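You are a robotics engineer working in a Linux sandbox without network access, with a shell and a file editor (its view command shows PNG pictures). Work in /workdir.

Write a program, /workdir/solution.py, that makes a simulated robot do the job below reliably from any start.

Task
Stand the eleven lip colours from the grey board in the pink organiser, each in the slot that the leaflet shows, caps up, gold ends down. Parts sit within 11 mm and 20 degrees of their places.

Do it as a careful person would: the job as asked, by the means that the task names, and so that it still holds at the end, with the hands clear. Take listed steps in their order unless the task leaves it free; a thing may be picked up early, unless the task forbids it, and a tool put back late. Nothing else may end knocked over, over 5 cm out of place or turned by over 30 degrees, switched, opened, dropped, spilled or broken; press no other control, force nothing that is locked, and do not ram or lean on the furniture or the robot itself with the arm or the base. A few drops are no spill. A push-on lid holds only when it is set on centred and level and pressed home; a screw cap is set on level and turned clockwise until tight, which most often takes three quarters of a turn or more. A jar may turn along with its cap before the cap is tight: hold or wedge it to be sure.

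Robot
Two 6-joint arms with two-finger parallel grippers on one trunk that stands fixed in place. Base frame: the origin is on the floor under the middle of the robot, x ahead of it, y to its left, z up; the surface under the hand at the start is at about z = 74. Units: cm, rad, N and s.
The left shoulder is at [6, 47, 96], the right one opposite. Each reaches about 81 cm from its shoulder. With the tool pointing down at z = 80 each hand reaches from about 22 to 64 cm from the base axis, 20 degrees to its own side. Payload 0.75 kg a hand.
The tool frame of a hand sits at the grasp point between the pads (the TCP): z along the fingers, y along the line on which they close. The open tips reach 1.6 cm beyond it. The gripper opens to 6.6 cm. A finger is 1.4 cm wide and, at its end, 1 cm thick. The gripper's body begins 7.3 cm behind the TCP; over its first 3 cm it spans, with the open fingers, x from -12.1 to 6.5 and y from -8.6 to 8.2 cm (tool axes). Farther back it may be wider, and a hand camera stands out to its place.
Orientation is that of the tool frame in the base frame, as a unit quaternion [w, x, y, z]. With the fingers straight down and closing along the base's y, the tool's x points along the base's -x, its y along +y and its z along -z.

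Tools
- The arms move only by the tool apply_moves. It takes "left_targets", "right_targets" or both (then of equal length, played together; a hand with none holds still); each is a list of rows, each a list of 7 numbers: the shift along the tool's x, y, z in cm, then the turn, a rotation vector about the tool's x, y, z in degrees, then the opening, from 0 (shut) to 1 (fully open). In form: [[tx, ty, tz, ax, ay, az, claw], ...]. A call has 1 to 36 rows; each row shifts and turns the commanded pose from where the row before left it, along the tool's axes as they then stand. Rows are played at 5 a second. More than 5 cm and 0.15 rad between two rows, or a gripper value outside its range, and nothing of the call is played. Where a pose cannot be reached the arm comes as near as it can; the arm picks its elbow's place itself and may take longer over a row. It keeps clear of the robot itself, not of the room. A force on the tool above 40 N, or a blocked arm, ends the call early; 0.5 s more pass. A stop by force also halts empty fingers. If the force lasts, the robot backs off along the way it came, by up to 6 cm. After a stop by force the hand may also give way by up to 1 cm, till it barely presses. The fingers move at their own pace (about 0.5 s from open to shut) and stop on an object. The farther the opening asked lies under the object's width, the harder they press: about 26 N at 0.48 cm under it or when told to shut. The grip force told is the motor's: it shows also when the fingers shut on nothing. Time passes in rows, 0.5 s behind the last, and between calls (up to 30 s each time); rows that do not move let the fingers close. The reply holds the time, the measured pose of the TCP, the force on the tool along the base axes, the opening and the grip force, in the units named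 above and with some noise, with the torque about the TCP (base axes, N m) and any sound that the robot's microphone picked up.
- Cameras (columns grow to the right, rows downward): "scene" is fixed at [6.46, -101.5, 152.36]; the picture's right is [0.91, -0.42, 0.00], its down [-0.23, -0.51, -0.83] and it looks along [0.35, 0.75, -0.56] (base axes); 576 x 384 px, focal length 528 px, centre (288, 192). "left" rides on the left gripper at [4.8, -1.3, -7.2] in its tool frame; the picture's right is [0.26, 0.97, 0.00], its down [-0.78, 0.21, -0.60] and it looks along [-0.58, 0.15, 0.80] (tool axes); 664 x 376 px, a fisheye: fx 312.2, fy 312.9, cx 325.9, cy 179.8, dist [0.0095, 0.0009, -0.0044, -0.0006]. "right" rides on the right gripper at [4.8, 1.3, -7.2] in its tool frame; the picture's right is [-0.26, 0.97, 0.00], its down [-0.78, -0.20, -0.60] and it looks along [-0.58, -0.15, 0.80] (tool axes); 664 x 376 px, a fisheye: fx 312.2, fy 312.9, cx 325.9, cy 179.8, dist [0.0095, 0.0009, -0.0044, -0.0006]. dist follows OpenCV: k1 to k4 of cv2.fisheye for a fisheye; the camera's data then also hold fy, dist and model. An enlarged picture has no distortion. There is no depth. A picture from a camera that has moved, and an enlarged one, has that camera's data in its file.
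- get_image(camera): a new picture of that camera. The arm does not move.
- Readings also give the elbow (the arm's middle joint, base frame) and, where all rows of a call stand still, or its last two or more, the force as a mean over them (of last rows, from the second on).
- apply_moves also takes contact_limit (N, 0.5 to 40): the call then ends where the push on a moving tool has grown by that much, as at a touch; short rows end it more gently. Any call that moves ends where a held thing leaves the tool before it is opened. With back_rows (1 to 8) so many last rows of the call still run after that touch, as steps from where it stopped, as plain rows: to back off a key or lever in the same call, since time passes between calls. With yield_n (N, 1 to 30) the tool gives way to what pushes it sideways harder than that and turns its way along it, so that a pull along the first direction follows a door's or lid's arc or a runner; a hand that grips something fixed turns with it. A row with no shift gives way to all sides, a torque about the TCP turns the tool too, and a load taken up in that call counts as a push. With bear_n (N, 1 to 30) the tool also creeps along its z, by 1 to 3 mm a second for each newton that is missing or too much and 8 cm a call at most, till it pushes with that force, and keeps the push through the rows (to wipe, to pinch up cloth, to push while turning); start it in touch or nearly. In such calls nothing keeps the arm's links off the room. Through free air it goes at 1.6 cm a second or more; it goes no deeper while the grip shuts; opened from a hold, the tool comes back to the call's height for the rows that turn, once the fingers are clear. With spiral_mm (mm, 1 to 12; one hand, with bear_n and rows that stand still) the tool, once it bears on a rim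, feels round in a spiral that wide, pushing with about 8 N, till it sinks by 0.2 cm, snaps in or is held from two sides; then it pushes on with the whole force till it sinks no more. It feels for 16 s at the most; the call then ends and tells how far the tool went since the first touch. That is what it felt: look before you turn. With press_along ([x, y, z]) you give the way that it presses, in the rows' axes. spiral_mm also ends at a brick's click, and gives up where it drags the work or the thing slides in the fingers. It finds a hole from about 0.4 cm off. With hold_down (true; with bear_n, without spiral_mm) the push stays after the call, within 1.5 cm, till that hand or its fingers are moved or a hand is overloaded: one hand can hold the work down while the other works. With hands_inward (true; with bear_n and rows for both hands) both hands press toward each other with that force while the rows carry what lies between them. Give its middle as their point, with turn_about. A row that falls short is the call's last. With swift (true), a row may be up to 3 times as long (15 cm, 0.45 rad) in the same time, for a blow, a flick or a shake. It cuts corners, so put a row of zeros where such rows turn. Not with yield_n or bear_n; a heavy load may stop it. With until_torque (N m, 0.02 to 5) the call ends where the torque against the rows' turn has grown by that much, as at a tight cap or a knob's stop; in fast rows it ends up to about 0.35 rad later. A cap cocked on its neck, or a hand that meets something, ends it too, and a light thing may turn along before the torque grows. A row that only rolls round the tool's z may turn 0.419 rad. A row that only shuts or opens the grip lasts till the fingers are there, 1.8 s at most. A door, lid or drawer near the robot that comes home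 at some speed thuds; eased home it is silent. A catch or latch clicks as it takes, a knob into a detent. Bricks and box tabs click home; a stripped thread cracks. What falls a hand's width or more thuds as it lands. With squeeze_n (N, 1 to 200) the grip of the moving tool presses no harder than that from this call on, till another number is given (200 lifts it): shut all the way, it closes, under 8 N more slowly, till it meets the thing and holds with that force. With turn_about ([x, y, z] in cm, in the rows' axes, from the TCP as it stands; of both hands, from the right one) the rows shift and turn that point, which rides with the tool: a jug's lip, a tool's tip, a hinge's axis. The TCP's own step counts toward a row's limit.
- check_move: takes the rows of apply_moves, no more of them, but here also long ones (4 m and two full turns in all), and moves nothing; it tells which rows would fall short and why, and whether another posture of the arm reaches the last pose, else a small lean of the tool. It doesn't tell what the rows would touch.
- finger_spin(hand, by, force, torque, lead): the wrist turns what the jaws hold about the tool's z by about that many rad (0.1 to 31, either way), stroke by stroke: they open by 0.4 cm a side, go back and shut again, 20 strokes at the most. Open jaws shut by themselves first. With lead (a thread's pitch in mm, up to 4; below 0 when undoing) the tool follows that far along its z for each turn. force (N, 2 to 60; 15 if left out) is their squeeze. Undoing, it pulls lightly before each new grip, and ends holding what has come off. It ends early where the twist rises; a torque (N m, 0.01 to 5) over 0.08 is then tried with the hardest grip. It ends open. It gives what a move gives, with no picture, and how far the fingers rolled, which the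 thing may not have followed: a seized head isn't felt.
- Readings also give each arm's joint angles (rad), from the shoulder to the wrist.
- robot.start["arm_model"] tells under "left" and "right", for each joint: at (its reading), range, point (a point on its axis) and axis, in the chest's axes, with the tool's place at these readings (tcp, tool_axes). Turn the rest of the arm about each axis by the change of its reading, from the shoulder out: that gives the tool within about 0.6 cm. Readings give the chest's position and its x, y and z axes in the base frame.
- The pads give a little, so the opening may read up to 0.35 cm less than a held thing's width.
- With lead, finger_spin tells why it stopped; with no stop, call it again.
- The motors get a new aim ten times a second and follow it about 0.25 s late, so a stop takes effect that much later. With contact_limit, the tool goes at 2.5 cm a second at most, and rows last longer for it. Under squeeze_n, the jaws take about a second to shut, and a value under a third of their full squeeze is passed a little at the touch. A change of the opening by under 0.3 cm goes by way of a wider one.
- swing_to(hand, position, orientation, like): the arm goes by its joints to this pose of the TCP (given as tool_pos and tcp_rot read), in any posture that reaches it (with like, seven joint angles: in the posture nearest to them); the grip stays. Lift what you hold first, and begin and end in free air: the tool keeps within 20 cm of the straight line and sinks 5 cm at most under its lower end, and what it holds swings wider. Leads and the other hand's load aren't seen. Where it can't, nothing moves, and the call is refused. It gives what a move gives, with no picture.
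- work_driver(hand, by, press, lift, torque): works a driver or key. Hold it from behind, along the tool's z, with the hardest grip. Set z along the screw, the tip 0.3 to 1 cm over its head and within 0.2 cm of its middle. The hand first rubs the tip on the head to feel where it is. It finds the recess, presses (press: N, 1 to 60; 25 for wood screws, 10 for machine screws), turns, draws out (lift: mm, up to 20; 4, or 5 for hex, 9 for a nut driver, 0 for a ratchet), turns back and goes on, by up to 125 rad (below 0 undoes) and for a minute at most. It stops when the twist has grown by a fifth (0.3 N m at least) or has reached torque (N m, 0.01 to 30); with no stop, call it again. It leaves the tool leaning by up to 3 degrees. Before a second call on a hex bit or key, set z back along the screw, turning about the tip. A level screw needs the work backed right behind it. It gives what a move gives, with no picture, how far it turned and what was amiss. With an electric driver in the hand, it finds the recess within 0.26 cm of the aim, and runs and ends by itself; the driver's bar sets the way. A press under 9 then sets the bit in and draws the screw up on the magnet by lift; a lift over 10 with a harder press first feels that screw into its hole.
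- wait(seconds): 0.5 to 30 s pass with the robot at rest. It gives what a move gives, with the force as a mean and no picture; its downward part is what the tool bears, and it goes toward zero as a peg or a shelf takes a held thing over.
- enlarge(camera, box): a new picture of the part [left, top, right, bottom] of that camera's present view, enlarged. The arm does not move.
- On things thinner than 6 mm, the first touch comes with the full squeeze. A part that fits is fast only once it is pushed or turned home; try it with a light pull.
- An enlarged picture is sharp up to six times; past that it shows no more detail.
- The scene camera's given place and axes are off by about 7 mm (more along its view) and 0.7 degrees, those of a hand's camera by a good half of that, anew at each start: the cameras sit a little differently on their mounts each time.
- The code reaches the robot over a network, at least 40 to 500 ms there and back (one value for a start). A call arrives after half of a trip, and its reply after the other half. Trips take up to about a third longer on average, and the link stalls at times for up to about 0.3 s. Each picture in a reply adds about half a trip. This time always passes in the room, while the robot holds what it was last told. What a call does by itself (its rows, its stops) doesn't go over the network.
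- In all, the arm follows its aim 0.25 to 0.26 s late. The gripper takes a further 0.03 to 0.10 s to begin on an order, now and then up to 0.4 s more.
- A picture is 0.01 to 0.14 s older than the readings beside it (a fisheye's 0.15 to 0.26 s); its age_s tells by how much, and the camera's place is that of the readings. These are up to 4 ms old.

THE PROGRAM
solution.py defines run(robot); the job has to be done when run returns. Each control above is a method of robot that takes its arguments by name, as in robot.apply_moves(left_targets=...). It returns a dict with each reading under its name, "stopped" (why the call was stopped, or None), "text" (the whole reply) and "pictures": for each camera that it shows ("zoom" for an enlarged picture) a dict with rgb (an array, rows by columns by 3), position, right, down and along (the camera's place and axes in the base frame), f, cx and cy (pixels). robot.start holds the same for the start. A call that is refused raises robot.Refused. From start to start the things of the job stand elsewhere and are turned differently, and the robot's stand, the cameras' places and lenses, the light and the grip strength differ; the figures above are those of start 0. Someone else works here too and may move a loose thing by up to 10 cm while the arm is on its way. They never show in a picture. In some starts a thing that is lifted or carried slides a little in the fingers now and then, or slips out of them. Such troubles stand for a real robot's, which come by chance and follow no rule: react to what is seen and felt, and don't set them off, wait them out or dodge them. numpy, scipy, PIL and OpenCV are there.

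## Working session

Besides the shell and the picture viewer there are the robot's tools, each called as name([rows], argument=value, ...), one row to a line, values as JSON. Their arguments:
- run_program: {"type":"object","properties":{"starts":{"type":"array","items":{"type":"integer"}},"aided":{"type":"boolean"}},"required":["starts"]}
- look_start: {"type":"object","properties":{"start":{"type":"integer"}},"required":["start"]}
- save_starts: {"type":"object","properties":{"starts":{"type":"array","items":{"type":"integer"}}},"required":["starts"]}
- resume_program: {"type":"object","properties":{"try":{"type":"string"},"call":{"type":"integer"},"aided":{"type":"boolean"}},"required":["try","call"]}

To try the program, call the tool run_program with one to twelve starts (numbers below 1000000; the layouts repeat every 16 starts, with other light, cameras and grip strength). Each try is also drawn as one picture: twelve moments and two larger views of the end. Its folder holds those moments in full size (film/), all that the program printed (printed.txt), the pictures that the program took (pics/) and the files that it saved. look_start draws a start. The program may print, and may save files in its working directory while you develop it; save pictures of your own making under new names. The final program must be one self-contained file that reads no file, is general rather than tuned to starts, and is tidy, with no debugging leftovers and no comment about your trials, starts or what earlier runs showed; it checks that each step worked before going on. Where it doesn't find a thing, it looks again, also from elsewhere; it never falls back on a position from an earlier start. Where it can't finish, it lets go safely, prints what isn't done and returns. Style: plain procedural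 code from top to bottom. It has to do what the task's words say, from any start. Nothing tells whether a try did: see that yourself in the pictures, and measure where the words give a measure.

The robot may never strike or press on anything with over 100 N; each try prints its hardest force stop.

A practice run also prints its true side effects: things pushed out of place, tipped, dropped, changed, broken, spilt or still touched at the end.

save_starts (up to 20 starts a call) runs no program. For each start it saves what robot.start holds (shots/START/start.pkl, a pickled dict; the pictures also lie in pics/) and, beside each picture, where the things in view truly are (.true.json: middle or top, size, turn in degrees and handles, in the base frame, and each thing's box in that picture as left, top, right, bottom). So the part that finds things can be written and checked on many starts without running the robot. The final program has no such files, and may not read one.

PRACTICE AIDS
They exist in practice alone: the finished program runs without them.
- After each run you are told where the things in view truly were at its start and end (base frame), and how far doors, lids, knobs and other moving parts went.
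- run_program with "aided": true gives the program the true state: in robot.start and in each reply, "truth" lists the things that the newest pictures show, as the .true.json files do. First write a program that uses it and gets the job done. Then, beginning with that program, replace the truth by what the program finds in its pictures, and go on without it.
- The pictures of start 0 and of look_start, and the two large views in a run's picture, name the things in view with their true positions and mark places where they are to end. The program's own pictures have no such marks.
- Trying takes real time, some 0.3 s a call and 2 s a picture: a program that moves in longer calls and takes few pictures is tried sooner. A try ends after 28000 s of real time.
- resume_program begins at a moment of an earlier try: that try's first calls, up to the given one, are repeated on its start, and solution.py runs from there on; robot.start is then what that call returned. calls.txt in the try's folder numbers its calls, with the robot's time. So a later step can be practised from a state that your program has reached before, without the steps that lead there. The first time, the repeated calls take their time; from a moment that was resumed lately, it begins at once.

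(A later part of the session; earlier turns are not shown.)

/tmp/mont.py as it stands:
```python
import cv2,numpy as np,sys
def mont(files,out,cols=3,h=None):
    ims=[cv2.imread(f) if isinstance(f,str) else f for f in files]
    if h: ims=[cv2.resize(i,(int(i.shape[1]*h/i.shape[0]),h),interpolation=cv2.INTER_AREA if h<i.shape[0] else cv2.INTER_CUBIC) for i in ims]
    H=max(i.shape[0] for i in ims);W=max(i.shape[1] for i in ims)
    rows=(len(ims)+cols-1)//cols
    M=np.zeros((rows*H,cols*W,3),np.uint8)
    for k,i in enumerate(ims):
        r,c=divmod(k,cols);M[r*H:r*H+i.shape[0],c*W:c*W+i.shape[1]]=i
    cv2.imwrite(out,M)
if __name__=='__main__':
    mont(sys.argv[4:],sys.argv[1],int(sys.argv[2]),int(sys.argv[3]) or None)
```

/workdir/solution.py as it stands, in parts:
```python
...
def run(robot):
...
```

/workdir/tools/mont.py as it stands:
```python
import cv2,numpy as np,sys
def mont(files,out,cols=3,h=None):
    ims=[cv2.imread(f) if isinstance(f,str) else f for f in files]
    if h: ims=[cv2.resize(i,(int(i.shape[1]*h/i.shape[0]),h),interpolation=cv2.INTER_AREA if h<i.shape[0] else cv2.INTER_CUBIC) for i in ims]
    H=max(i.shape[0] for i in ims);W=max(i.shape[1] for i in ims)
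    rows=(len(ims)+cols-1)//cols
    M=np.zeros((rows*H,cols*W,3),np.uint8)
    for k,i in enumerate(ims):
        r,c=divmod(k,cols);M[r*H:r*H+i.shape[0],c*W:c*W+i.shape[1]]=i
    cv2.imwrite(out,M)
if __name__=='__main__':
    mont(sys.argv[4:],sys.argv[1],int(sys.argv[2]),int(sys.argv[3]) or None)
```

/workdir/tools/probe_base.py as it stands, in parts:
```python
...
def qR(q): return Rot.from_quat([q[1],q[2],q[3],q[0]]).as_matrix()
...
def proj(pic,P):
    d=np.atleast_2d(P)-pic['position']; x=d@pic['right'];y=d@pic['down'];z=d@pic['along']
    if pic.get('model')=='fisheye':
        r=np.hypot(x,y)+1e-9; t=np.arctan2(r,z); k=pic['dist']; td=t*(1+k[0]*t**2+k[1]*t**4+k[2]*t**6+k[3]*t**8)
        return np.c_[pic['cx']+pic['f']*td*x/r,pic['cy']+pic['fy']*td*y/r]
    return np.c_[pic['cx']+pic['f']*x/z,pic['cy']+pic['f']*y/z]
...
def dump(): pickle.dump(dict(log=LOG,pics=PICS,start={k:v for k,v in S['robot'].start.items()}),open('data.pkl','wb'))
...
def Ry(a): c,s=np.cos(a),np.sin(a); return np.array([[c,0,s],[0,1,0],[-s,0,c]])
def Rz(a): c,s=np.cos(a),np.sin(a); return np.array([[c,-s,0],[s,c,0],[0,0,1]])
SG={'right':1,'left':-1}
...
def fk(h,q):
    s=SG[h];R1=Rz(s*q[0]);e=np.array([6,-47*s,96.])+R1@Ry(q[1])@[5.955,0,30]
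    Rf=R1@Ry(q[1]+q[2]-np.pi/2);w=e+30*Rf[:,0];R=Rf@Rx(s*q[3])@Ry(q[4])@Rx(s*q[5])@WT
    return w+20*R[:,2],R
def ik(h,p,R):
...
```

View /tmp/b.png

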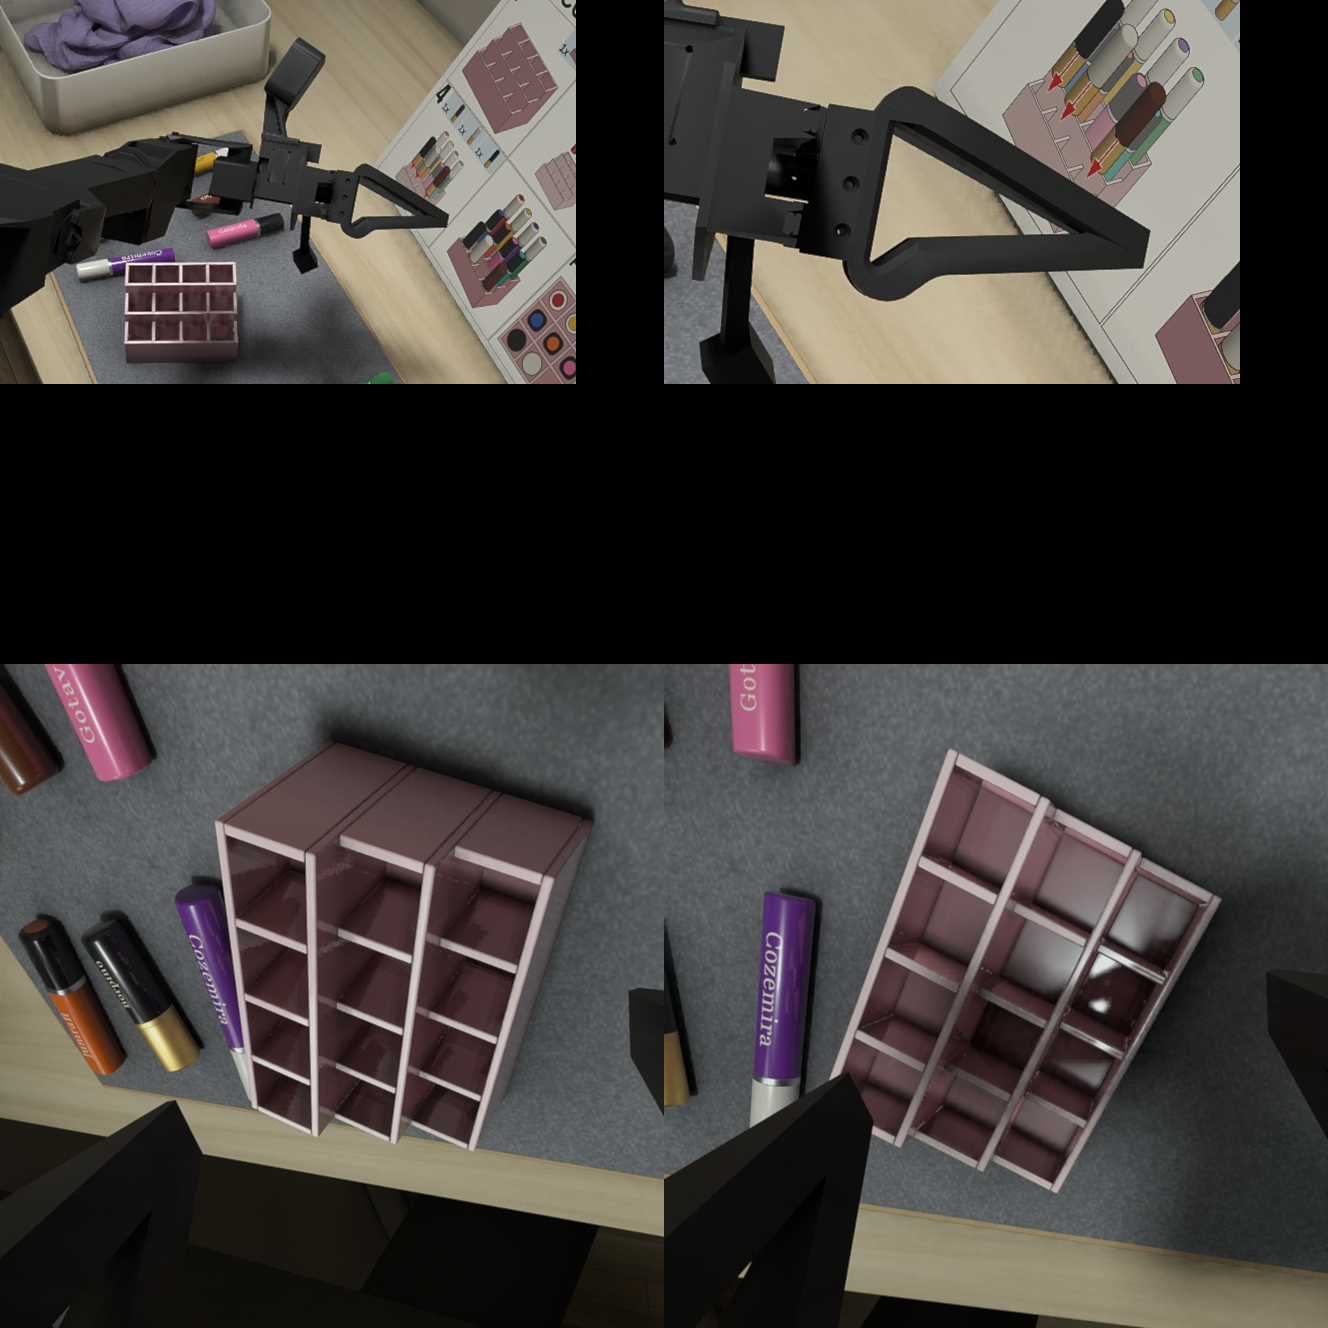

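View /tmp/c.png

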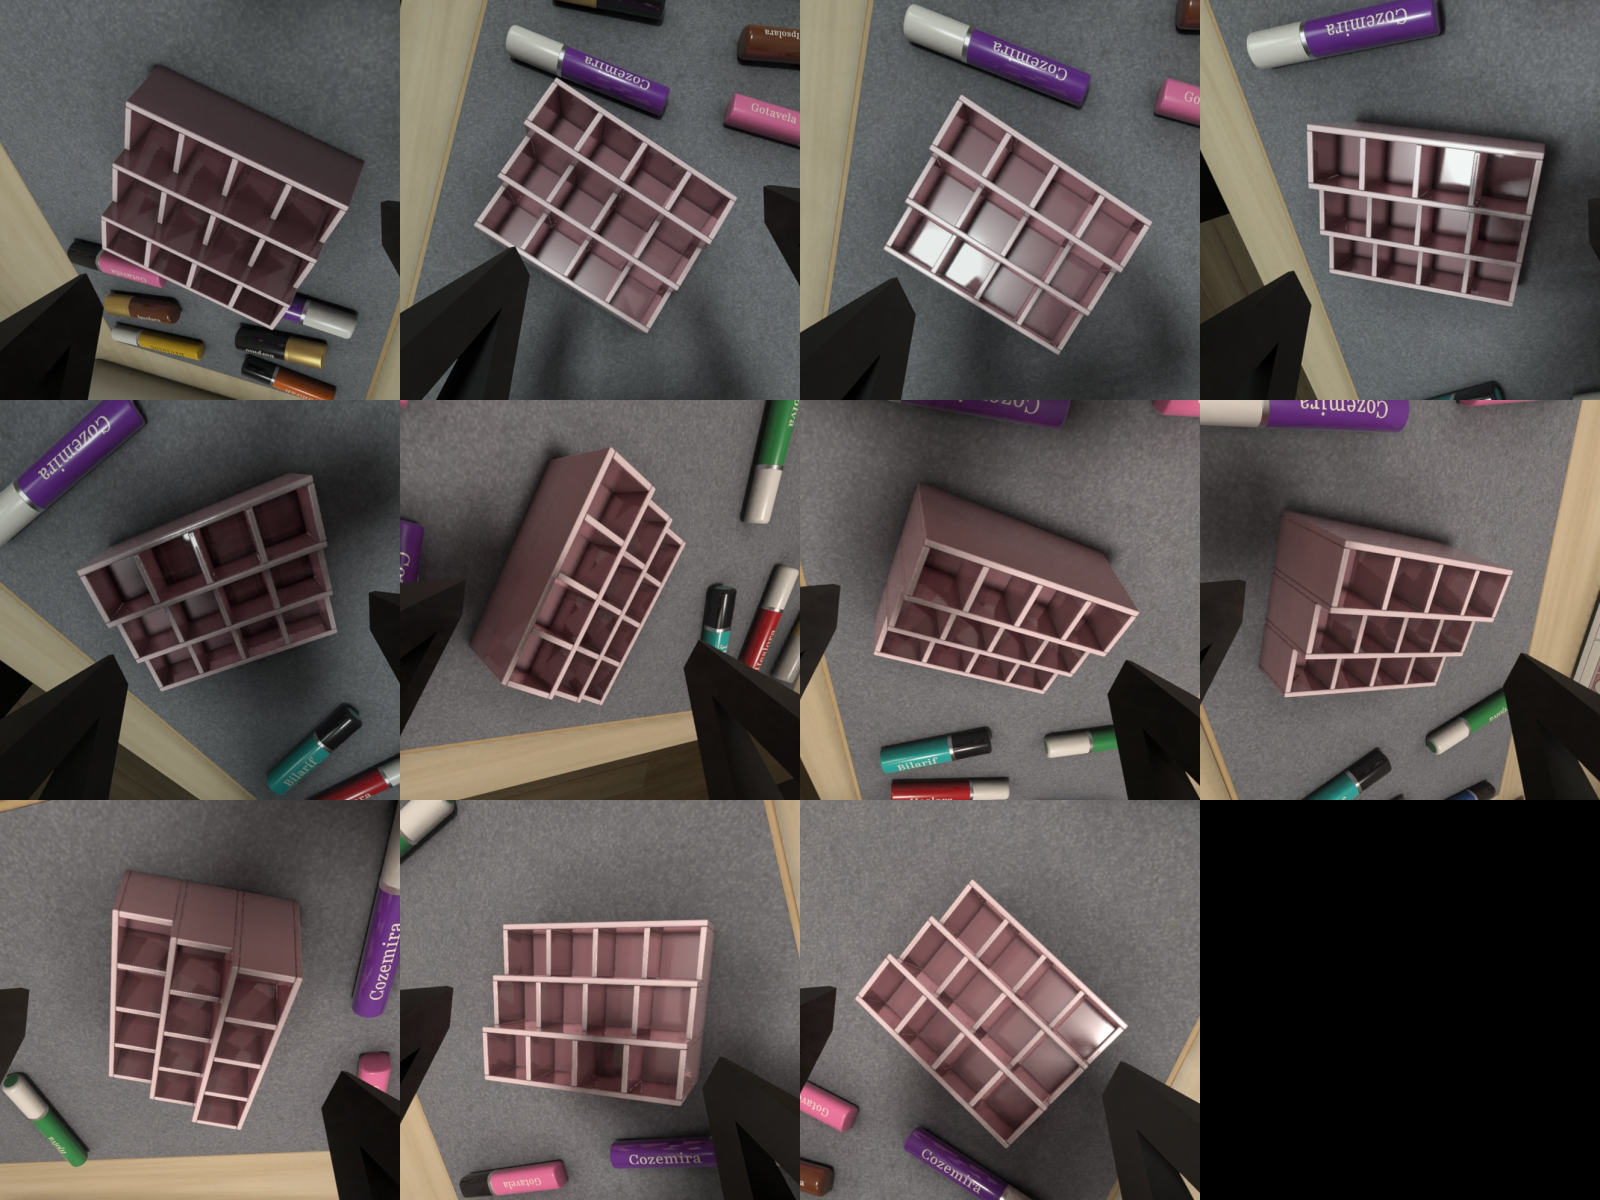

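```bash
cd /workdir
cat > tools/fit1.py <<'EOF'
import sys;sys.path.insert(0,'tools')
from probe_base import *
from scipy.optimize import least_squares
def rims(H,pitch=2.7,n=4):
    P=[];N=[];T=[];K=[]
    ts=(np.arange(n)+.5)/n*.72+.14
    for j in range(4):
        for i in range(4):
            for t in ts: P.append([(i-2+t)*pitch,(j-1.5)*pitch,H[min(j,2)]]);T.append([1,0,0]);N.append([0,1,0])
    for j in range(3):
        for i in range(5):
            for t in ts: P.append([(i-2)*pitch,(j-1.5+t)*pitch,H[j]]);T.append([0,1,0]);N.append([1,0,0])
    return np.array(P),np.array(T,float),np.array(N,float)
def samp(im,xy): return cv2.remap(im,xy[...,0].astype(np.float32),xy[...,1].astype(np.float32),cv2.INTER_LINEAR,borderMode=cv2.BORDER_CONSTANT,borderValue=np.nan)
def ridge(pic,g,R,t,P,T,N,rng,wall=.3):
    W=P@R.T+t;u=proj(pic,W);tt=proj(pic,W+.2*T@R.T)-u;tn=tt/np.linalg.norm(tt,axis=1,keepdims=True);n=np.c_[-tn[:,1],tn[:,0]]
    hw=np.abs(((proj(pic,W+wall/2*N@R.T)-u)*n).sum(1))
    s=np.arange(-rng,rng+.01,.5)
    def prof(off): return sum(samp(g,u[:,None]+k*tt[:,None]+(s[None]+off[:,None])[...,None]*n[:,None]) for k in(-1,-.5,0,.5,1))/5
    d=1.2
    a=prof(-hw+d)-prof(-hw-d);b=prof(hw-d)-prof(hw+d)
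    sc=np.nan_to_num(np.minimum(a,b)+.3*(a+b))
    k=np.argmax(sc[:,1:-1],1)+1;i=np.arange(len(k));l,c,r=sc[i,k-1],sc[i,k],sc[i,k+1]
    off=s[k]+.5*np.clip((l-r)/(2*(l-2*c+r)-1e-9),-1,1)
    return u+off[:,None]*n,n,c
def fit(pic,R,t,H,ranges=(14,8,4,3),wall=.3):
    g=np.log(cv2.GaussianBlur(pic['rgb'].astype(np.float32).mean(2),(0,0),.8)+10)
    P,T,N=rims(H)
    for rg in ranges:
        m,n,c=ridge(pic,g,R,t,P,T,N,rg,wall);ok=c>.12
        f=lambda x:((proj(pic,P[ok]@(Rot.from_rotvec(x[:3]).as_matrix()@R).T+t+x[3:])-m[ok])*n[ok]).sum(1)
        o=least_squares(f,np.zeros(6),loss='cauchy',f_scale=rg/5);R=Rot.from_rotvec(o.x[:3]).as_matrix()@R;t=t+o.x[3:]
    return R,t,m,n,ok,o.fun
def coarse(pic,R,t,H):
    g=np.log(pic['rgb'].astype(np.float32).mean(2)+10);px=pic['f']/np.linalg.norm(t-pic['position'])
    e=np.clip(cv2.GaussianBlur(g,(0,0),.12*px)-cv2.GaussianBlur(g,(0,0),.4*px),-.15,.15)
    P,_,_=rims(H);best=(-9,)
    d=np.stack(np.meshgrid(np.arange(-4,4.01,.15),np.arange(-4,4.01,.15)),-1).reshape(-1,2)
    for a in np.radians(np.arange(-8,8.1,2)):
        R2=Rz(a)@R;u=proj(pic,P@R2.T+t);v=np.nan_to_num(samp(e,u[None]+d[:,None]*px)).mean(1);k=v.argmax()
        if v[k]>best[0]:
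            z=(t-pic['position'])@pic['along'];best=(v[k],R2,t+(d[k,0]*pic['right']+d[k,1]*pic['down'])*px*z/pic['f'])
    return best[1:]
if __name__=='__main__':
    D=pickle.load(open('runs/005_start9/data.pkl','rb'));V=[p for p in D['pics'] if p['tag']=='viewz']
    R0=Rz(np.radians(-24));t0=np.array([39.6,-12.3,74.8]);H=[3.8,4.8,5.8];pitch=2.7
    F=[coarse(v['pic'],R0,t0,H) for v in V]
    for it in range(3):
        F=[fit(v['pic'],f[0],f[1],H) for v,f in zip(V,F)]
        good=[i for i,f in enumerate(F) if (np.abs(f[5])<1).sum()>70]
        def res(x):
            P,_,_=rims([x[0],x[1],5.8]);out=[]
            for k,i in enumerate(good):
                R,t,m,n,ok,_=F[i];y=x[2+6*k:8+6*k]
                out.append(((proj(V[i]['pic'],P[ok]@(Rot.from_rotvec(y[:3]).as_matrix()@R).T+t+y[3:])-m[ok])*n[ok]).sum(1))
            return np.concatenate(out)
        good=good[::2]
        o=least_squares(res,np.r_[H[:2],np.zeros(6*len(good))],loss='cauchy',f_scale=1,max_nfev=8);H=[*o.x[:2],5.8];print(H,len(good),np.median(np.abs(o.fun)))
    out=[]
    for i,(v,f) in enumerate(zip(V,F)):
        pic=v['pic'];R,t=f[:2];h='right' if i<22 else 'left'
        E=R0@R.T;cam=E@(pic['position']-t)+t0
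        Rt=qR(v['r'][h+'_tcp_rot']);tcp=E@(np.array(v['r'][h+'_tool_pos'])-t)+t0
        rv=Rot.from_matrix(E).as_rotvec()
        print(i,(np.abs(f[5])<1).sum(),'dcam',np.round(cam-pic['position'],2),'dtcp',np.round(tcp-v['r'][h+'_tool_pos'],2),'rot',np.round(np.degrees(rv),1),'tool',np.round(np.degrees(Rt.T@rv),1),np.round(np.delete(v['r'][h+'_joint angles'],2),1))
        out.append(dict(h=h,E=E,cam=cam,pic={k:x for k,x in pic.items() if k!='rgb'},r=v['r'],n=(np.abs(f[5])<1).sum(),R=R,t=t))
    pickle.dump(out,open('/tmp/fits9.pkl','wb'))
EOF
time python3 tools/fit1.py
```

```text
[np.float64(3.4111952614869954), np.float64(4.603428442874047), 5.8] 21 0.1455689008162078
[np.float64(3.400000009596959), np.float64(4.601962456800089), 5.8] 22 0.10527629240478109
[np.float64(3.4002854917933356), np.float64(4.602074120017321), 5.8] 22 0.10806698723028255Traceback (most recent call last):
  File "/workdir/tools/fit1.py", line 63, in <module>
    Rt=qR(v['r'][h+'_tcp_rot']);tcp=E@(np.array(v['r'][h+'_tool_pos'])-t)+t0
          ~~~~~~^^^^^^^^^^^^^^
KeyError: 'right_tcp_rot'

real	0m13.934s
user	0m15.010s
sys	0m0.970s
```

```bash
cd /workdir; python3 - <<'EOF'
s=open('tools/fit1.py').read()
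s=s.replace("    R0=Rz(np.radians(-24))","    for v,L in zip(V,[l for l in D['log'] if l['tag']=='view']): v['r']=L['r']\n    R0=Rz(np.radians(-24))").replace("H=[3.8,4.8,5.8]","H=[3.4,4.6,5.8]").replace("for it in range(3)","for it in range(1)")
open('tools/fit1.py','w').write(s)
EOF
python3 tools/fit1.py; python3 -c "
import pickle;D=pickle.load(open('runs/005_start9/data.pkl','rb'));print([ (p['tag'],list(p['r'].keys())) for p in D['pics'][2:4]])"
```

```text
[np.float64(3.402605257614007), np.float64(4.6043264032131015), 5.8] 22 0.10930173263254428
0 122 dcam [0.59 0.28 0.46] dtcp [0.53 0.37 0.61] rot [ 2.1 -0.2  1. ] tool [ 1.9 -0.4 -1.1] [ 0.4  0.4  1.7  0.6  1.  -3. ]
1 111 dcam [ 0.47  0.08 -0.04] dtcp [0.23 0.12 0.04] rot [0.6 1.5 0.9] tool [ 1.2 -1.4 -0.5] [ 0.8  0.3  1.8 -0.2  0.8 -2.5]
2 124 dcam [ 0.5  -0.41 -0.09] dtcp [ 0.48 -0.26  0.11] rot [ 1.6 -0.4  0.4] tool [-1.2 -1.1 -0.4] [ 0.5  0.1  2.2  0.9  0.6 -0.9]
3 124 dcam [ 0.73 -0.5   0.15] dtcp [ 0.64 -0.51  0.07] rot [-0.2  0.9  0.2] tool [-0.9  0.1 -0. ] [ 0.9 -0.   2.3 -0.4  0.4 -0.5]
4 120 dcam [ 0.69 -0.54  0.13] dtcp [ 0.36 -0.47  0.04] rot [0.2 2.2 0.8] tool [-2.1 -0.7 -0.8] [ 1.   0.3  1.8 -0.4  1.  -0.5]
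5 121 dcam [ 0.12 -0.67  0.1 ] dtcp [ 0.21 -0.25  0.45] rot [ 3.5 -0.9  0.2] tool [-2.8 -0.4 -2.4] [ 0.3  0.6  1.5  0.9  1.5 -0.2]
6 123 dcam [ 0.05 -0.71  0.17] dtcp [-0.13 -0.43  0.05] rot [1.3 1.4 1.2] tool [-1.5  1.4 -0.8] [0.8 0.3 1.7 0.1 0.9 0.7]
7 122 dcam [-0.13 -0.26  0.41] dtcp [0.01 0.05 0.47] rot [ 2.1 -0.9  0.3] tool [-1.3  1.7 -0.8] [0.5 0.3 1.9 0.9 0.8 1. ]
8 124 dcam [-0.11 -0.72  0.28] dtcp [-0.32 -0.46  0.06] rot [1.1 2.1 1.3] tool [-1.1  2.  -1.4] [ 0.9  0.5  1.4 -0.1  1.3  1. ]
9 120 dcam [-0.18 -0.29  0.5 ] dtcp [-0.13  0.07  0.51] rot [ 2.3 -0.3  0.8] tool [-0.8  2.1 -1.1] [0.5 0.4 1.7 0.7 1.  1.2]
10 103 dcam [-0.39 -0.46  0.44] dtcp [-0.4  -0.08  0.37] rot [2.3 0.3 1.4] tool [-0.9  2.  -1.6] [0.6 0.5 1.4 0.4 1.3 1.3]
11 113 dcam [-0.4  -0.22  0.38] dtcp [-0.34  0.08  0.36] rot [ 1.9 -0.3  1. ] tool [-0.6  1.8 -1. ] [0.6 0.2 1.7 0.5 1.  1.5]
12 122 dcam [-0.26 -0.56  0.14] dtcp [-0.4  -0.37 -0.05] rot [0.6 1.9 1.4] tool [ 0.3  2.1 -1.2] [ 1.   0.4  1.5 -0.2  1.2  1.6]
13 124 dcam [-0.4  -0.48  0.35] dtcp [-0.5  -0.23  0.15] rot [1.4 2.1 1.9] tool [ 0.4  2.3 -2.1] [ 0.9  0.7  1.  -0.   1.6  1.7]
14 112 dcam [-0.01  0.04  0.54] dtcp [0.   0.29 0.55] rot [ 1.9 -0.2  1. ] tool [ 0.7  1.8 -0.9] [0.5 0.3 1.7 0.7 0.9 1.9]
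15 114 dcam [-0.32  0.05  0.49] dtcp [-0.34  0.23  0.43] rot [2.  0.8 1.8] tool [ 1.4  1.6 -1.8] [0.6 0.6 1.2 0.3 1.4 2.3]
16 114 dcam [-0.23  0.08  0.17] dtcp [-0.26  0.18  0.14] rot [0.7 0.4 0.9] tool [ 0.7  0.8 -0.5] [0.7 0.3 1.8 0.2 0.7 2.3]
17 116 dcam [-0.08  0.2   0.18] dtcp [-0.2   0.31  0.19] rot [1.3 1.3 1.4] tool [ 2.   0.5 -1.1] [0.7 0.5 1.5 0.1 1.1 2.8]
18 118 dcam [-0.08  0.18 -0.04] dtcp [-0.22  0.2  -0.03] rot [0.2 1.3 1. ] tool [ 1.5 -0.1 -0.7] [ 0.8  0.3  1.7 -0.1  0.9  2.8]
19 116 dcam [-0.1   0.19  0.06] dtcp [-0.24  0.26  0.08] rot [1.1 1.6 1.5] tool [ 2.1  0.2 -1.3] [ 0.8  0.5  1.4 -0.1  1.2  2.9]
20 123 dcam [-0.08 -0.01 -0.19] dtcp [-0.24 -0.02 -0.19] rot [-0.1  1.7  0.8] tool [ 1.7 -0.2 -0.8] [ 1.   0.4  1.6 -0.4  1.   3. ]
21 120 dcam [-0.15  0.1  -0.13] dtcp [-0.27  0.11 -0.13] rot [0.1 1.  1. ] tool [ 1.3 -0.1 -0.7] [ 0.9  0.2  1.7 -0.2  0.9  3. ]
22 124 dcam [0.1  0.14 0.52] dtcp [-0.06  0.22  0.39] rot [-1.4  0.9  2.2] tool [ 0.2 -0.9 -2.6] [ 1.4  0.7  1.4 -1.2  0.7 -2.7]
23 109 dcam [0.06 0.56 0.11] dtcp [0.   0.44 0.2 ] rot [0.1 1.8 2.2] tool [ 0.6 -0.7 -2.7] [ 1.   0.7  1.2  0.1  0.7 -2.4]
24 109 dcam [0.04 0.51 0.28] dtcp [-0.    0.39  0.35] rot [0.2 1.2 2.5] tool [ 0.6 -0.7 -2.6] [ 1.   1.   0.6 -0.   1.2 -2.3]
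25 116 dcam [-0.25  0.51  0.23] dtcp [-0.16  0.42  0.27] rot [-0.1  1.1  2.5] tool [ 0.8 -0.1 -2.6] [ 1.1  0.7  1.  -0.2  1.1 -1.6]
26 114 dcam [-0.43  0.3   0.32] dtcp [-0.26  0.34  0.29] rot [0.1 1.1 2.5] tool [ 0.6  0.3 -2.6] [ 1.   0.7  1.   0.   1.1 -0.9]
27 114 dcam [-0.42  0.3   0.32] dtcp [-0.25  0.33  0.29] rot [0.1 1.  2.5] tool [ 0.6  0.3 -2.6] [ 1.   0.7  0.9 -0.   1.2 -0.9]
28 110 dcam [-0.29  0.12  0.55] dtcp [-0.21  0.25  0.38] rot [0.7 2.  1.8] tool [ 0.3  0.5 -2.7] [ 0.8  0.7  1.3  0.7  1.  -0.6]
29 115 dcam [-0.41  0.17  0.41] dtcp [-0.27  0.29  0.29] rot [0.4 1.6 2.2] tool [ 0.4  0.5 -2.7] [ 0.9  0.7  1.2  0.3  0.9 -0.6]
30 115 dcam [-0.43  0.37  0.09] dtcp [-0.22  0.42  0.11] rot [-0.5  1.2  2.4] tool [ 0.4  0.5 -2.6] [ 1.1  0.5  1.5 -0.4  0.6 -0.6]
31 124 dcam [-0.54  0.32  0.12] dtcp [-0.34  0.36  0.19] rot [-0.9  0.4  2.4] tool [ 0.4  0.5 -2.5] [ 1.3  0.7  1.1 -0.6  1.1 -0.5]
32 115 dcam [-0.28  0.03  0.57] dtcp [-0.2   0.21  0.42] rot [0.8 1.4 2.2] tool [ 0.1  0.6 -2.6] [ 0.9  0.7  1.   0.4  1.3 -0.2]
33 116 dcam [-0.16  0.03  0.63] dtcp [-0.17  0.2   0.45] rot [0.8 1.9 1.8] tool [ 0.1  0.5 -2.7] [ 0.8  0.7  1.2  0.7  1.  -0.1]
34 115 dcam [0.15 0.01 0.69] dtcp [0.   0.21 0.53] rot [1.2 2.1 1.5] tool [-0.4  0.4 -2.7] [0.7 0.8 0.9 0.9 1.2 0.5]
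35 124 dcam [-0.4  -0.21  0.37] dtcp [-0.33  0.08  0.29] rot [-0.   0.7  2.6] tool [-0.5  0.5 -2.6] [ 1.2  0.7  0.9 -0.2  1.2  0.7]
36 121 dcam [-0.35 -0.19  0.41] dtcp [-0.32  0.1   0.31] rot [0.1 0.9 2.6] tool [-0.5  0.4 -2.6] [ 1.2  0.8  0.9 -0.1  1.1  0.8]
37 124 dcam [0.24 0.04 0.58] dtcp [-0.02  0.14  0.45] rot [0.3 2.4 1.3] tool [-0.6  0.3 -2.7] [0.8 0.6 1.5 1.  0.7 0.8]
38 124 dcam [0.26 0.06 0.46] dtcp [-0.02  0.16  0.38] rot [0.3 2.2 1.7] tool [-0.7 -0.2 -2.7] [0.9 0.6 1.4 0.6 0.6 1.6]
39 124 dcam [ 0.08 -0.16  0.4 ] dtcp [-0.12  0.05  0.31] rot [0.3 1.3 2.4] tool [-0.7 -0.6 -2.5] [1.1 0.7 1.  0.  0.9 1.9]
40 121 dcam [0.26 0.07 0.39] dtcp [-0.03  0.18  0.34] rot [0.4 2.1 1.8] tool [-0.7 -0.6 -2.7] [1.  0.6 1.3 0.4 0.6 1.9]
41 124 dcam [ 0.21 -0.01  0.38] dtcp [-0.04  0.13  0.29] rot [0.2 1.8 2.1] tool [-0.6 -0.6 -2.6] [1.  0.6 1.3 0.2 0.6 2. ]
42 124 dcam [0.21 0.04 0.4 ] dtcp [-0.01  0.19  0.28] rot [-0.1  1.6  2.3] tool [-0.5 -0.8 -2.6] [ 1.1  0.6  1.4 -0.3  0.4  2.4]
43 123 dcam [ 0.06 -0.02  0.32] dtcp [-0.13  0.08  0.3 ] rot [0.2 0.8 2.4] tool [ 0.1 -1.1 -2.3] [ 1.1  0.8  0.9 -0.2  1.   2.8]
[('view', ['stopped', 'text', 'taken', 'truth']), ('viewz', ['stopped', 'text', '2.17 times; it has an f, cx and cy of its own', 'truth'])]
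```

```bash
cd /workdir; cat > tools/fit2.py <<'EOF'
import sys;sys.path.insert(0,'tools')
from probe_base import *
from scipy.optimize import least_squares
F=pickle.load(open('/tmp/fits9.pkl','rb'))
D=pickle.load(open('runs/005_start9/data.pkl','rb'))
Ls=[l for l in D['log'] if l['tag']=='view']
for f,L in zip(F,Ls):
    h=f['h'];f['p']=np.array(f['r'][h+'_tool_pos']);f['Rt']=qR(f['r'][h+'_tcp_rot']);f['q']=ik(h,f['p'],f['Rt'])
    if f['q'] is None: f['q']=np.delete(f['r'][h+'_joint angles'],2)
    f['C']=np.c_[f['pic']['right'],f['pic']['down'],f['pic']['along']]
    f['Rc']=f['Rt'].T@f['C'];f['pc']=f['Rt'].T@(f['pic']['position']-f['p'])
    f['dq']=ik(h,L['p'],L['R'])-f['q']
print(np.round([F[0]['pc'],F[5]['pc'],F[30]['pc'],F[40]['pc']],2))
def pot(h,q,m):
    s=SG[h];R1=Rz(s*q[0]);e=R1@Ry(q[1])@[5.955,0,30];Rf=R1@Ry(q[1]+q[2]-np.pi/2);p,R=fk(h,q);w=p-20*R[:,2]
    return .8*e[2]*.66+.9*(e+15*Rf[:,0])[2]+.8*(w+9*R[:,2]-m*R[:,0])[2]
def grav(h,q): return np.array([-(pot(h,q+1e-4*e,1)-pot(h,q,1))/1e-4 for e in np.eye(6)])*.098
for f in F: f['g']=grav(f['h'],f['q'])
def model(x,f,use):
    h=f['h'];y=x[3+(30 if h=='left' else 0):][:30]
    q=f['q']+y[:6]+use[0]*y[12:18]*f['g']+use[1]*y[18:24]*np.tanh(f['dq']/.002)+use[2]*y[24:30]*np.tanh(f['g']/.05)
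    p0,R0=fk(h,f['q']);p,R=fk(h,q);p=p+f['p']-p0
    C=R@R0.T@f['C']@Rot.from_rotvec(y[6:9]).as_matrix();c=p+R@(f['pc']+y[9:12]*10)
    Ro=Rz(np.radians(-24)+x[2]);to=np.array([39.6+x[0]*10,-12.3+x[1]*10,74.8])
    # organiser in camera, predicted vs measured
    Rm=f['C'].T@f['R'];tm=f['C'].T@(f['t']+f['R']@[0,0,4.6]-f['pic']['position'])
    return np.r_[C.T@(to+[0,0,4.6]-c)-tm,np.degrees(Rot.from_matrix(C.T@Ro@Rm.T).as_rotvec())]
for use in([0,0,0],[1,0,0],[1,1,0],[1,0,1],[1,1,1]):
    o=least_squares(lambda x:np.r_[np.concatenate([model(x,f,use)*[10,10,10,3,3,3] for f in F]),x*10],np.zeros(63))
    r=np.array([model(o.x,f,use) for f in F]);print(use,'rms R',np.round(r[:22].std(0),3),'L',np.round(r[22:].std(0),3),np.round(o.x[:3]*[10,10,57],2))
    if use in([1,0,0],[1,1,1]):
      for k in(0,30):
        y=o.x[3+k:];print('  off',np.round(np.degrees(y[:6]),2),'camr',np.round(np.degrees(y[6:9]),2),'camp',np.round(y[9:12]*10,2),'\n  sag',np.round(np.degrees(y[12:18]),2),'play',np.round(np.degrees(y[18:24]),2),'gplay',np.round(np.degrees(y[24:30]),2))
print(np.round(F[0]['g'],2),np.round(F[30]['g'],2))
EOF
python3 tools/fit2.py
```

```text
[[ 4.8   1.36 -7.22]
 [ 4.86  1.2  -7.26]
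 [ 4.94 -1.24 -7.23]
 [ 4.75 -1.37 -7.27]]
[0, 0, 0] rms R [0.024 0.023 0.025 0.126 0.16  0.089] L [0.017 0.016 0.023 0.064 0.133 0.02 ] [-0.14  0.11 -0.19]
[1, 0, 0] rms R [0.024 0.018 0.029 0.122 0.15  0.083] L [0.017 0.016 0.022 0.064 0.134 0.021] [-0.14  0.11 -0.18]
  off [-0.65 -0.13  0.16  2.29  0.57 -2.15] camr [ 0.01  0.41 -0.26] camp [ 0.21 -0.43  0.09] 
  sag [ 0.   -0.   -0.08  0.01 -0.24 -0.09] play [-0. -0. -0. -0.  0.  0.] gplay [-0. -0. -0. -0.  0.  0.]
  off [-0.    0.29 -0.33  0.11  0.72  1.7 ] camr [-0.17  0.39 -0.59] camp [ 0.14 -0.25 -0.56] 
  sag [ 0.   -0.01  0.06  0.01 -0.02  0.18] play [0. 0. 0. 0. 0. 0.] gplay [0. 0. 0. 0. 0. 0.]
[1, 1, 0] rms R [0.021 0.017 0.029 0.12  0.147 0.086] L [0.017 0.016 0.022 0.062 0.132 0.022] [-0.13  0.11 -0.17]
[1, 0, 1] rms R [0.024 0.018 0.029 0.122 0.149 0.084] L [0.017 0.016 0.022 0.064 0.131 0.025] [-0.13  0.11 -0.18]
[1, 1, 1] rms R [0.022 0.017 0.029 0.119 0.146 0.088] L [0.017 0.016 0.022 0.062 0.128 0.026] [-0.13  0.11 -0.17]
  off [-0.66 -0.03  0.08  2.3   0.56 -2.21] camr [ 0.01  0.39 -0.24] camp [ 0.22 -0.43  0.08] 
  sag [ 0.   -0.   -0.09 -0.13 -0.29  0.16] play [ 0.03 -0.04  0.01  0.02 -0.01  0.02] gplay [-0.   -0.03  0.08  0.03  0.01 -0.01]
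  off [-0.    0.1  -0.27  0.11  0.74  1.73] camr [-0.16  0.37 -0.57] camp [ 0.14 -0.25 -0.56] 
  sag [ 0.   -0.01  0.07  0.09  0.02  0.51] play [-0.    0.12 -0.17 -0.    0.02 -0.01] gplay [-0.    0.1  -0.27 -0.02 -0.02 -0.03]
[-0.    7.    3.19 -0.32 -0.1  -0.04] [-0.    8.08  3.69  0.08  0.36 -0.04]
```

```bash
cd /workdir
cat > tools/fric.py <<'EOF'
import sys;sys.path.insert(0,'tools')
from probe_base import *
import matplotlib;matplotlib.use('Agg');import matplotlib.pyplot as plt
EOF
python3 -c "import matplotlib" ; cat > tools/fric.py <<'EOF'
import sys;sys.path.insert(0,'tools')
from probe_base import *
def pot(h,q,m):
    s=SG[h];R1=Rz(s*q[0]);e=R1@Ry(q[1])@[5.955,0,30];Rf=R1@Ry(q[1]+q[2]-np.pi/2);p,R=fk(h,q);w=p-20*R[:,2]
    return .8*e[2]*.66+.9*(e+15*Rf[:,0])[2]+.8*(w+9*R[:,2]-m*R[:,0])[2]
def grav(h,q): return np.array([-(pot(h,q+1e-4*e,1)-pot(h,q,1))/1e-4 for e in np.eye(6)])*.098
D=pickle.load(open(sys.argv[1],'rb'))
prev={};rows=[]
for L in D['log']:
    h=L['h'];r=L['r'];q=ik(h,np.array(r[h+'_tool_pos']),qR(r[h+'_tcp_rot']));qc=ik(h,L['p'],L['R'])
    if q is None or qc is None: prev.pop(h,None);continue
    if h in prev: rows.append((h,q-prev[h],qc-q,grav(h,q),L['tag']))
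    prev[h]=q
for h in('right','left'):
  for j in range(6):
    out=''
    for sg in(1,-1):
        a=np.array([(r[2][j],r[3][j]) for r in rows if r[0]==h and r[1][j]*sg>.006])
        if len(a)<4: continue
        A=np.c_[np.ones(len(a)),a[:,1]] if j in(1,2,3,4) else np.ones((len(a),1))
        c=np.linalg.lstsq(A,a[:,0],rcond=None)[0]
        out+=f' | dir{sg:+d} n={len(a)} mean {a[:,0].mean()*1e3:.1f} sd {a[:,0].std()*1e3:.1f} fit {np.round(c*1e3,1)} res {(a[:,0]-A@c).std()*1e3:.1f} g {a[:,1].min():.1f}..{a[:,1].max():.1f}'
    print(h,j,out)
EOF
python3 tools/fric.py runs/005_start9/data.pkl
```

```text
right 0  | dir+1 n=16 mean 3.4 sd 1.8 fit [3.4] res 1.8 g -0.0..-0.0 | dir-1 n=18 mean -0.4 sd 2.6 fit [-0.4] res 2.6 g -0.0..-0.0
right 1  | dir+1 n=32 mean 13.3 sd 3.3 fit [27.3 -2. ] res 2.8 g 4.3..8.7 | dir-1 n=37 mean -23.3 sd 6.8 fit [ 5.2 -4.6] res 3.2 g 1.2..8.5
right 2  | dir+1 n=21 mean 3.1 sd 3.2 fit [-10.7   3.9] res 3.1 g 3.1..3.7 | dir-1 n=17 mean -10.6 sd 4.8 fit [13.8 -6.9] res 4.7 g 3.0..3.7
right 3  | dir+1 n=25 mean -2.6 sd 4.8 fit [-0.6 15.3] res 3.7 g -0.5..0.2 | dir-1 n=26 mean -6.3 sd 5.9 fit [-6.3 15.7] res 5.0 g -0.3..0.5
right 4  | dir+1 n=34 mean 6.6 sd 4.1 fit [ 6.1 16.2] res 3.7 g -0.3..0.4 | dir-1 n=35 mean -4.7 sd 3.8 fit [-5.4 10.1] res 3.6 g -0.3..0.4
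right 5  | dir+1 n=39 mean 7.4 sd 6.0 fit [7.4] res 6.0 g -0.0..0.1 | dir-1 n=20 mean 1.3 sd 5.2 fit [1.3] res 5.2 g -0.0..0.1
left 0  | dir+1 n=18 mean 1.4 sd 1.4 fit [1.4] res 1.4 g -0.0..-0.0 | dir-1 n=17 mean -1.3 sd 4.0 fit [-1.3] res 4.0 g -0.0..-0.0
left 1  | dir+1 n=29 mean 12.9 sd 3.3 fit [36.5 -2.6] res 2.7 g 5.9..10.0 | dir-1 n=33 mean -29.3 sd 6.8 fit [ 6.4 -4.2] res 3.0 g 1.2..9.9
left 2  | dir+1 n=20 mean 3.9 sd 5.5 fit [-12.7   4.4] res 5.4 g 3.5..3.9 | dir-1 n=34 mean -10.9 sd 6.4 fit [-53.6  11.1] res 6.3 g 3.5..4.0
left 3  | dir+1 n=24 mean 2.7 sd 4.9 fit [ 3.9 10.6] res 4.2 g -0.5..0.4 | dir-1 n=24 mean -0.6 sd 4.7 fit [-0.7 11.7] res 4.0 g -0.4..0.4
left 4  | dir+1 n=32 mean 4.2 sd 5.1 fit [ 4.9 -3.1] res 5.1 g -0.1..0.4 | dir-1 n=36 mean -4.7 sd 4.3 fit [-5.9  5.1] res 4.2 g -0.1..0.4
left 5  | dir+1 n=35 mean 4.0 sd 4.7 fit [4.] res 4.7 g -0.0..0.1 | dir-1 n=21 mean -1.7 sd 6.7 fit [-1.7] res 6.7 g -0.0..0.1Traceback (most recent call last):
  File "<string>", line 1, in <module>
    import matplotlib
ModuleNotFoundError: No module named 'matplotlib'
```

```bash
cd /workdir; python3 - <<'EOF'
import sys;sys.path.insert(0,'tools')
from probe_base import *
for s in range(16):
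    d=pickle.load(open(f'shots/{s}/start.pkl','rb'));o=''
    for h in('left','right'):
        pic=d['pictures'][h];R=qR(d[h+'_tcp_rot'])
        o+=f" {np.round(R.T@(pic['position']-d[h+'_tool_pos']),1)} {np.round(R.T@pic['along'],2)} f{pic['f']} {pic['cx']},{pic['cy']} {pic['rgb'].shape[:2]} {pic.get('model')}"
    print(s,o,d['arm_model']['right']['point'][1])
import subprocess
subprocess.run('python3 tools/mont.py /tmp/b.png 4 250 '+' '.join(f'shots/{s}/pics/000_right.png' for s in range(16)),shell=True)
EOF
```

```text
0  [ 4.9 -1.3 -7.2] [-0.58  0.15  0.8 ] f312.2 325.9,179.8 (376, 664) fisheye [ 4.8  1.3 -7.2] [-0.58 -0.15  0.8 ] f312.2 325.9,179.8 (376, 664) fisheye [6.0, -47.0, 0.0]
1  [ 4.8 -1.4 -7.2] [-0.58  0.15  0.8 ] f312.2 325.9,179.8 (376, 664) fisheye [ 4.9  1.3 -7.2] [-0.58 -0.15  0.8 ] f312.2 325.9,179.8 (376, 664) fisheye [6.0, -47.0, 0.0]
2  [ 4.7 -1.2 -7.3] [-0.58  0.15  0.8 ] f312.2 325.9,179.8 (376, 664) fisheye [ 4.9  1.2 -7.2] [-0.58 -0.15  0.8 ] f312.2 325.9,179.8 (376, 664) fisheye [6.0, -47.0, 0.0]
3  [ 4.9 -1.4 -7.2] [-0.57  0.15  0.8 ] f312.2 325.9,179.8 (376, 664) fisheye [ 4.9  1.4 -7.2] [-0.58 -0.15  0.8 ] f312.2 325.9,179.8 (376, 664) fisheye [6.0, -47.0, 0.0]
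4  [ 4.9 -1.4 -7.2] [-0.58  0.15  0.8 ] f312.2 325.9,179.8 (376, 664) fisheye [ 4.8  1.4 -7.2] [-0.58 -0.15  0.8 ] f312.2 325.9,179.8 (376, 664) fisheye [6.0, -47.0, 0.0]
5  [ 4.9 -1.2 -7.2] [-0.58  0.15  0.8 ] f312.2 325.9,179.8 (376, 664) fisheye [ 4.8  1.2 -7.2] [-0.58 -0.15  0.8 ] f312.2 325.9,179.8 (376, 664) fisheye [6.0, -47.0, 0.0]
6  [ 4.6 -1.2 -7. ] [-0.58  0.15  0.8 ] f312.2 325.9,179.8 (376, 664) fisheye [ 4.9  1.2 -7.2] [-0.58 -0.15  0.8 ] f312.2 325.9,179.8 (376, 664) fisheye [6.0, -47.0, 0.0]
7  [ 4.7 -1.3 -7.2] [-0.58  0.15  0.8 ] f312.2 325.9,179.8 (376, 664) fisheye [ 4.9  1.3 -7.2] [-0.58 -0.15  0.8 ] f312.2 325.9,179.8 (376, 664) fisheye [6.0, -47.0, 0.0]
8  [ 4.8 -1.4 -7.3] [-0.58  0.15  0.8 ] f312.2 325.9,179.8 (376, 664) fisheye [ 4.9  1.4 -7.2] [-0.58 -0.15  0.8 ] f312.2 325.9,179.8 (376, 664) fisheye [6.0, -47.0, 0.0]
9  [ 4.7 -1.2 -7.3] [-0.58  0.15  0.8 ] f312.2 325.9,179.8 (376, 664) fisheye [ 4.9  1.2 -7.2] [-0.58 -0.15  0.8 ] f312.2 325.9,179.8 (376, 664) fisheye [6.0, -47.0, 0.0]
10  [ 4.9 -1.3 -7.2] [-0.58  0.15  0.8 ] f312.2 325.9,179.8 (376, 664) fisheye [ 4.9  1.4 -7.2] [-0.58 -0.15  0.8 ] f312.2 325.9,179.8 (376, 664) fisheye [6.0, -47.0, 0.0]
11  [ 4.9 -1.3 -7.2] [-0.57  0.15  0.8 ] f312.2 325.9,179.8 (376, 664) fisheye [ 4.8  1.3 -7.2] [-0.57 -0.15  0.8 ] f312.2 325.9,179.8 (376, 664) fisheye [6.0, -47.0, 0.0]
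12  [ 4.9 -1.4 -7.3] [-0.58  0.15  0.8 ] f312.2 325.9,179.8 (376, 664) fisheye [ 4.8  1.4 -7.2] [-0.58 -0.15  0.8 ] f312.2 325.9,179.8 (376, 664) fisheye [6.0, -47.0, 0.0]
13  [ 5.  -1.3 -7.2] [-0.58  0.15  0.8 ] f312.2 325.9,179.8 (376, 664) fisheye [ 4.7  1.3 -7.2] [-0.58 -0.15  0.8 ] f312.2 325.9,179.8 (376, 664) fisheye [6.0, -47.0, 0.0]
14  [ 4.7 -1.2 -7.2] [-0.58  0.15  0.8 ] f312.2 325.9,179.8 (376, 664) fisheye [ 4.9  1.2 -7.2] [-0.58 -0.15  0.8 ] f312.2 325.9,179.8 (376, 664) fisheye [6.0, -47.0, 0.0]
15  [ 4.8 -1.2 -7.2] [-0.58  0.15  0.8 ] f312.2 325.9,179.8 (376, 664) fisheye [ 4.8  1.2 -7.2] [-0.58 -0.15  0.8 ] f312.2 325.9,179.8 (376, 664) fisheye [6.0, -47.0, 0.0]
```

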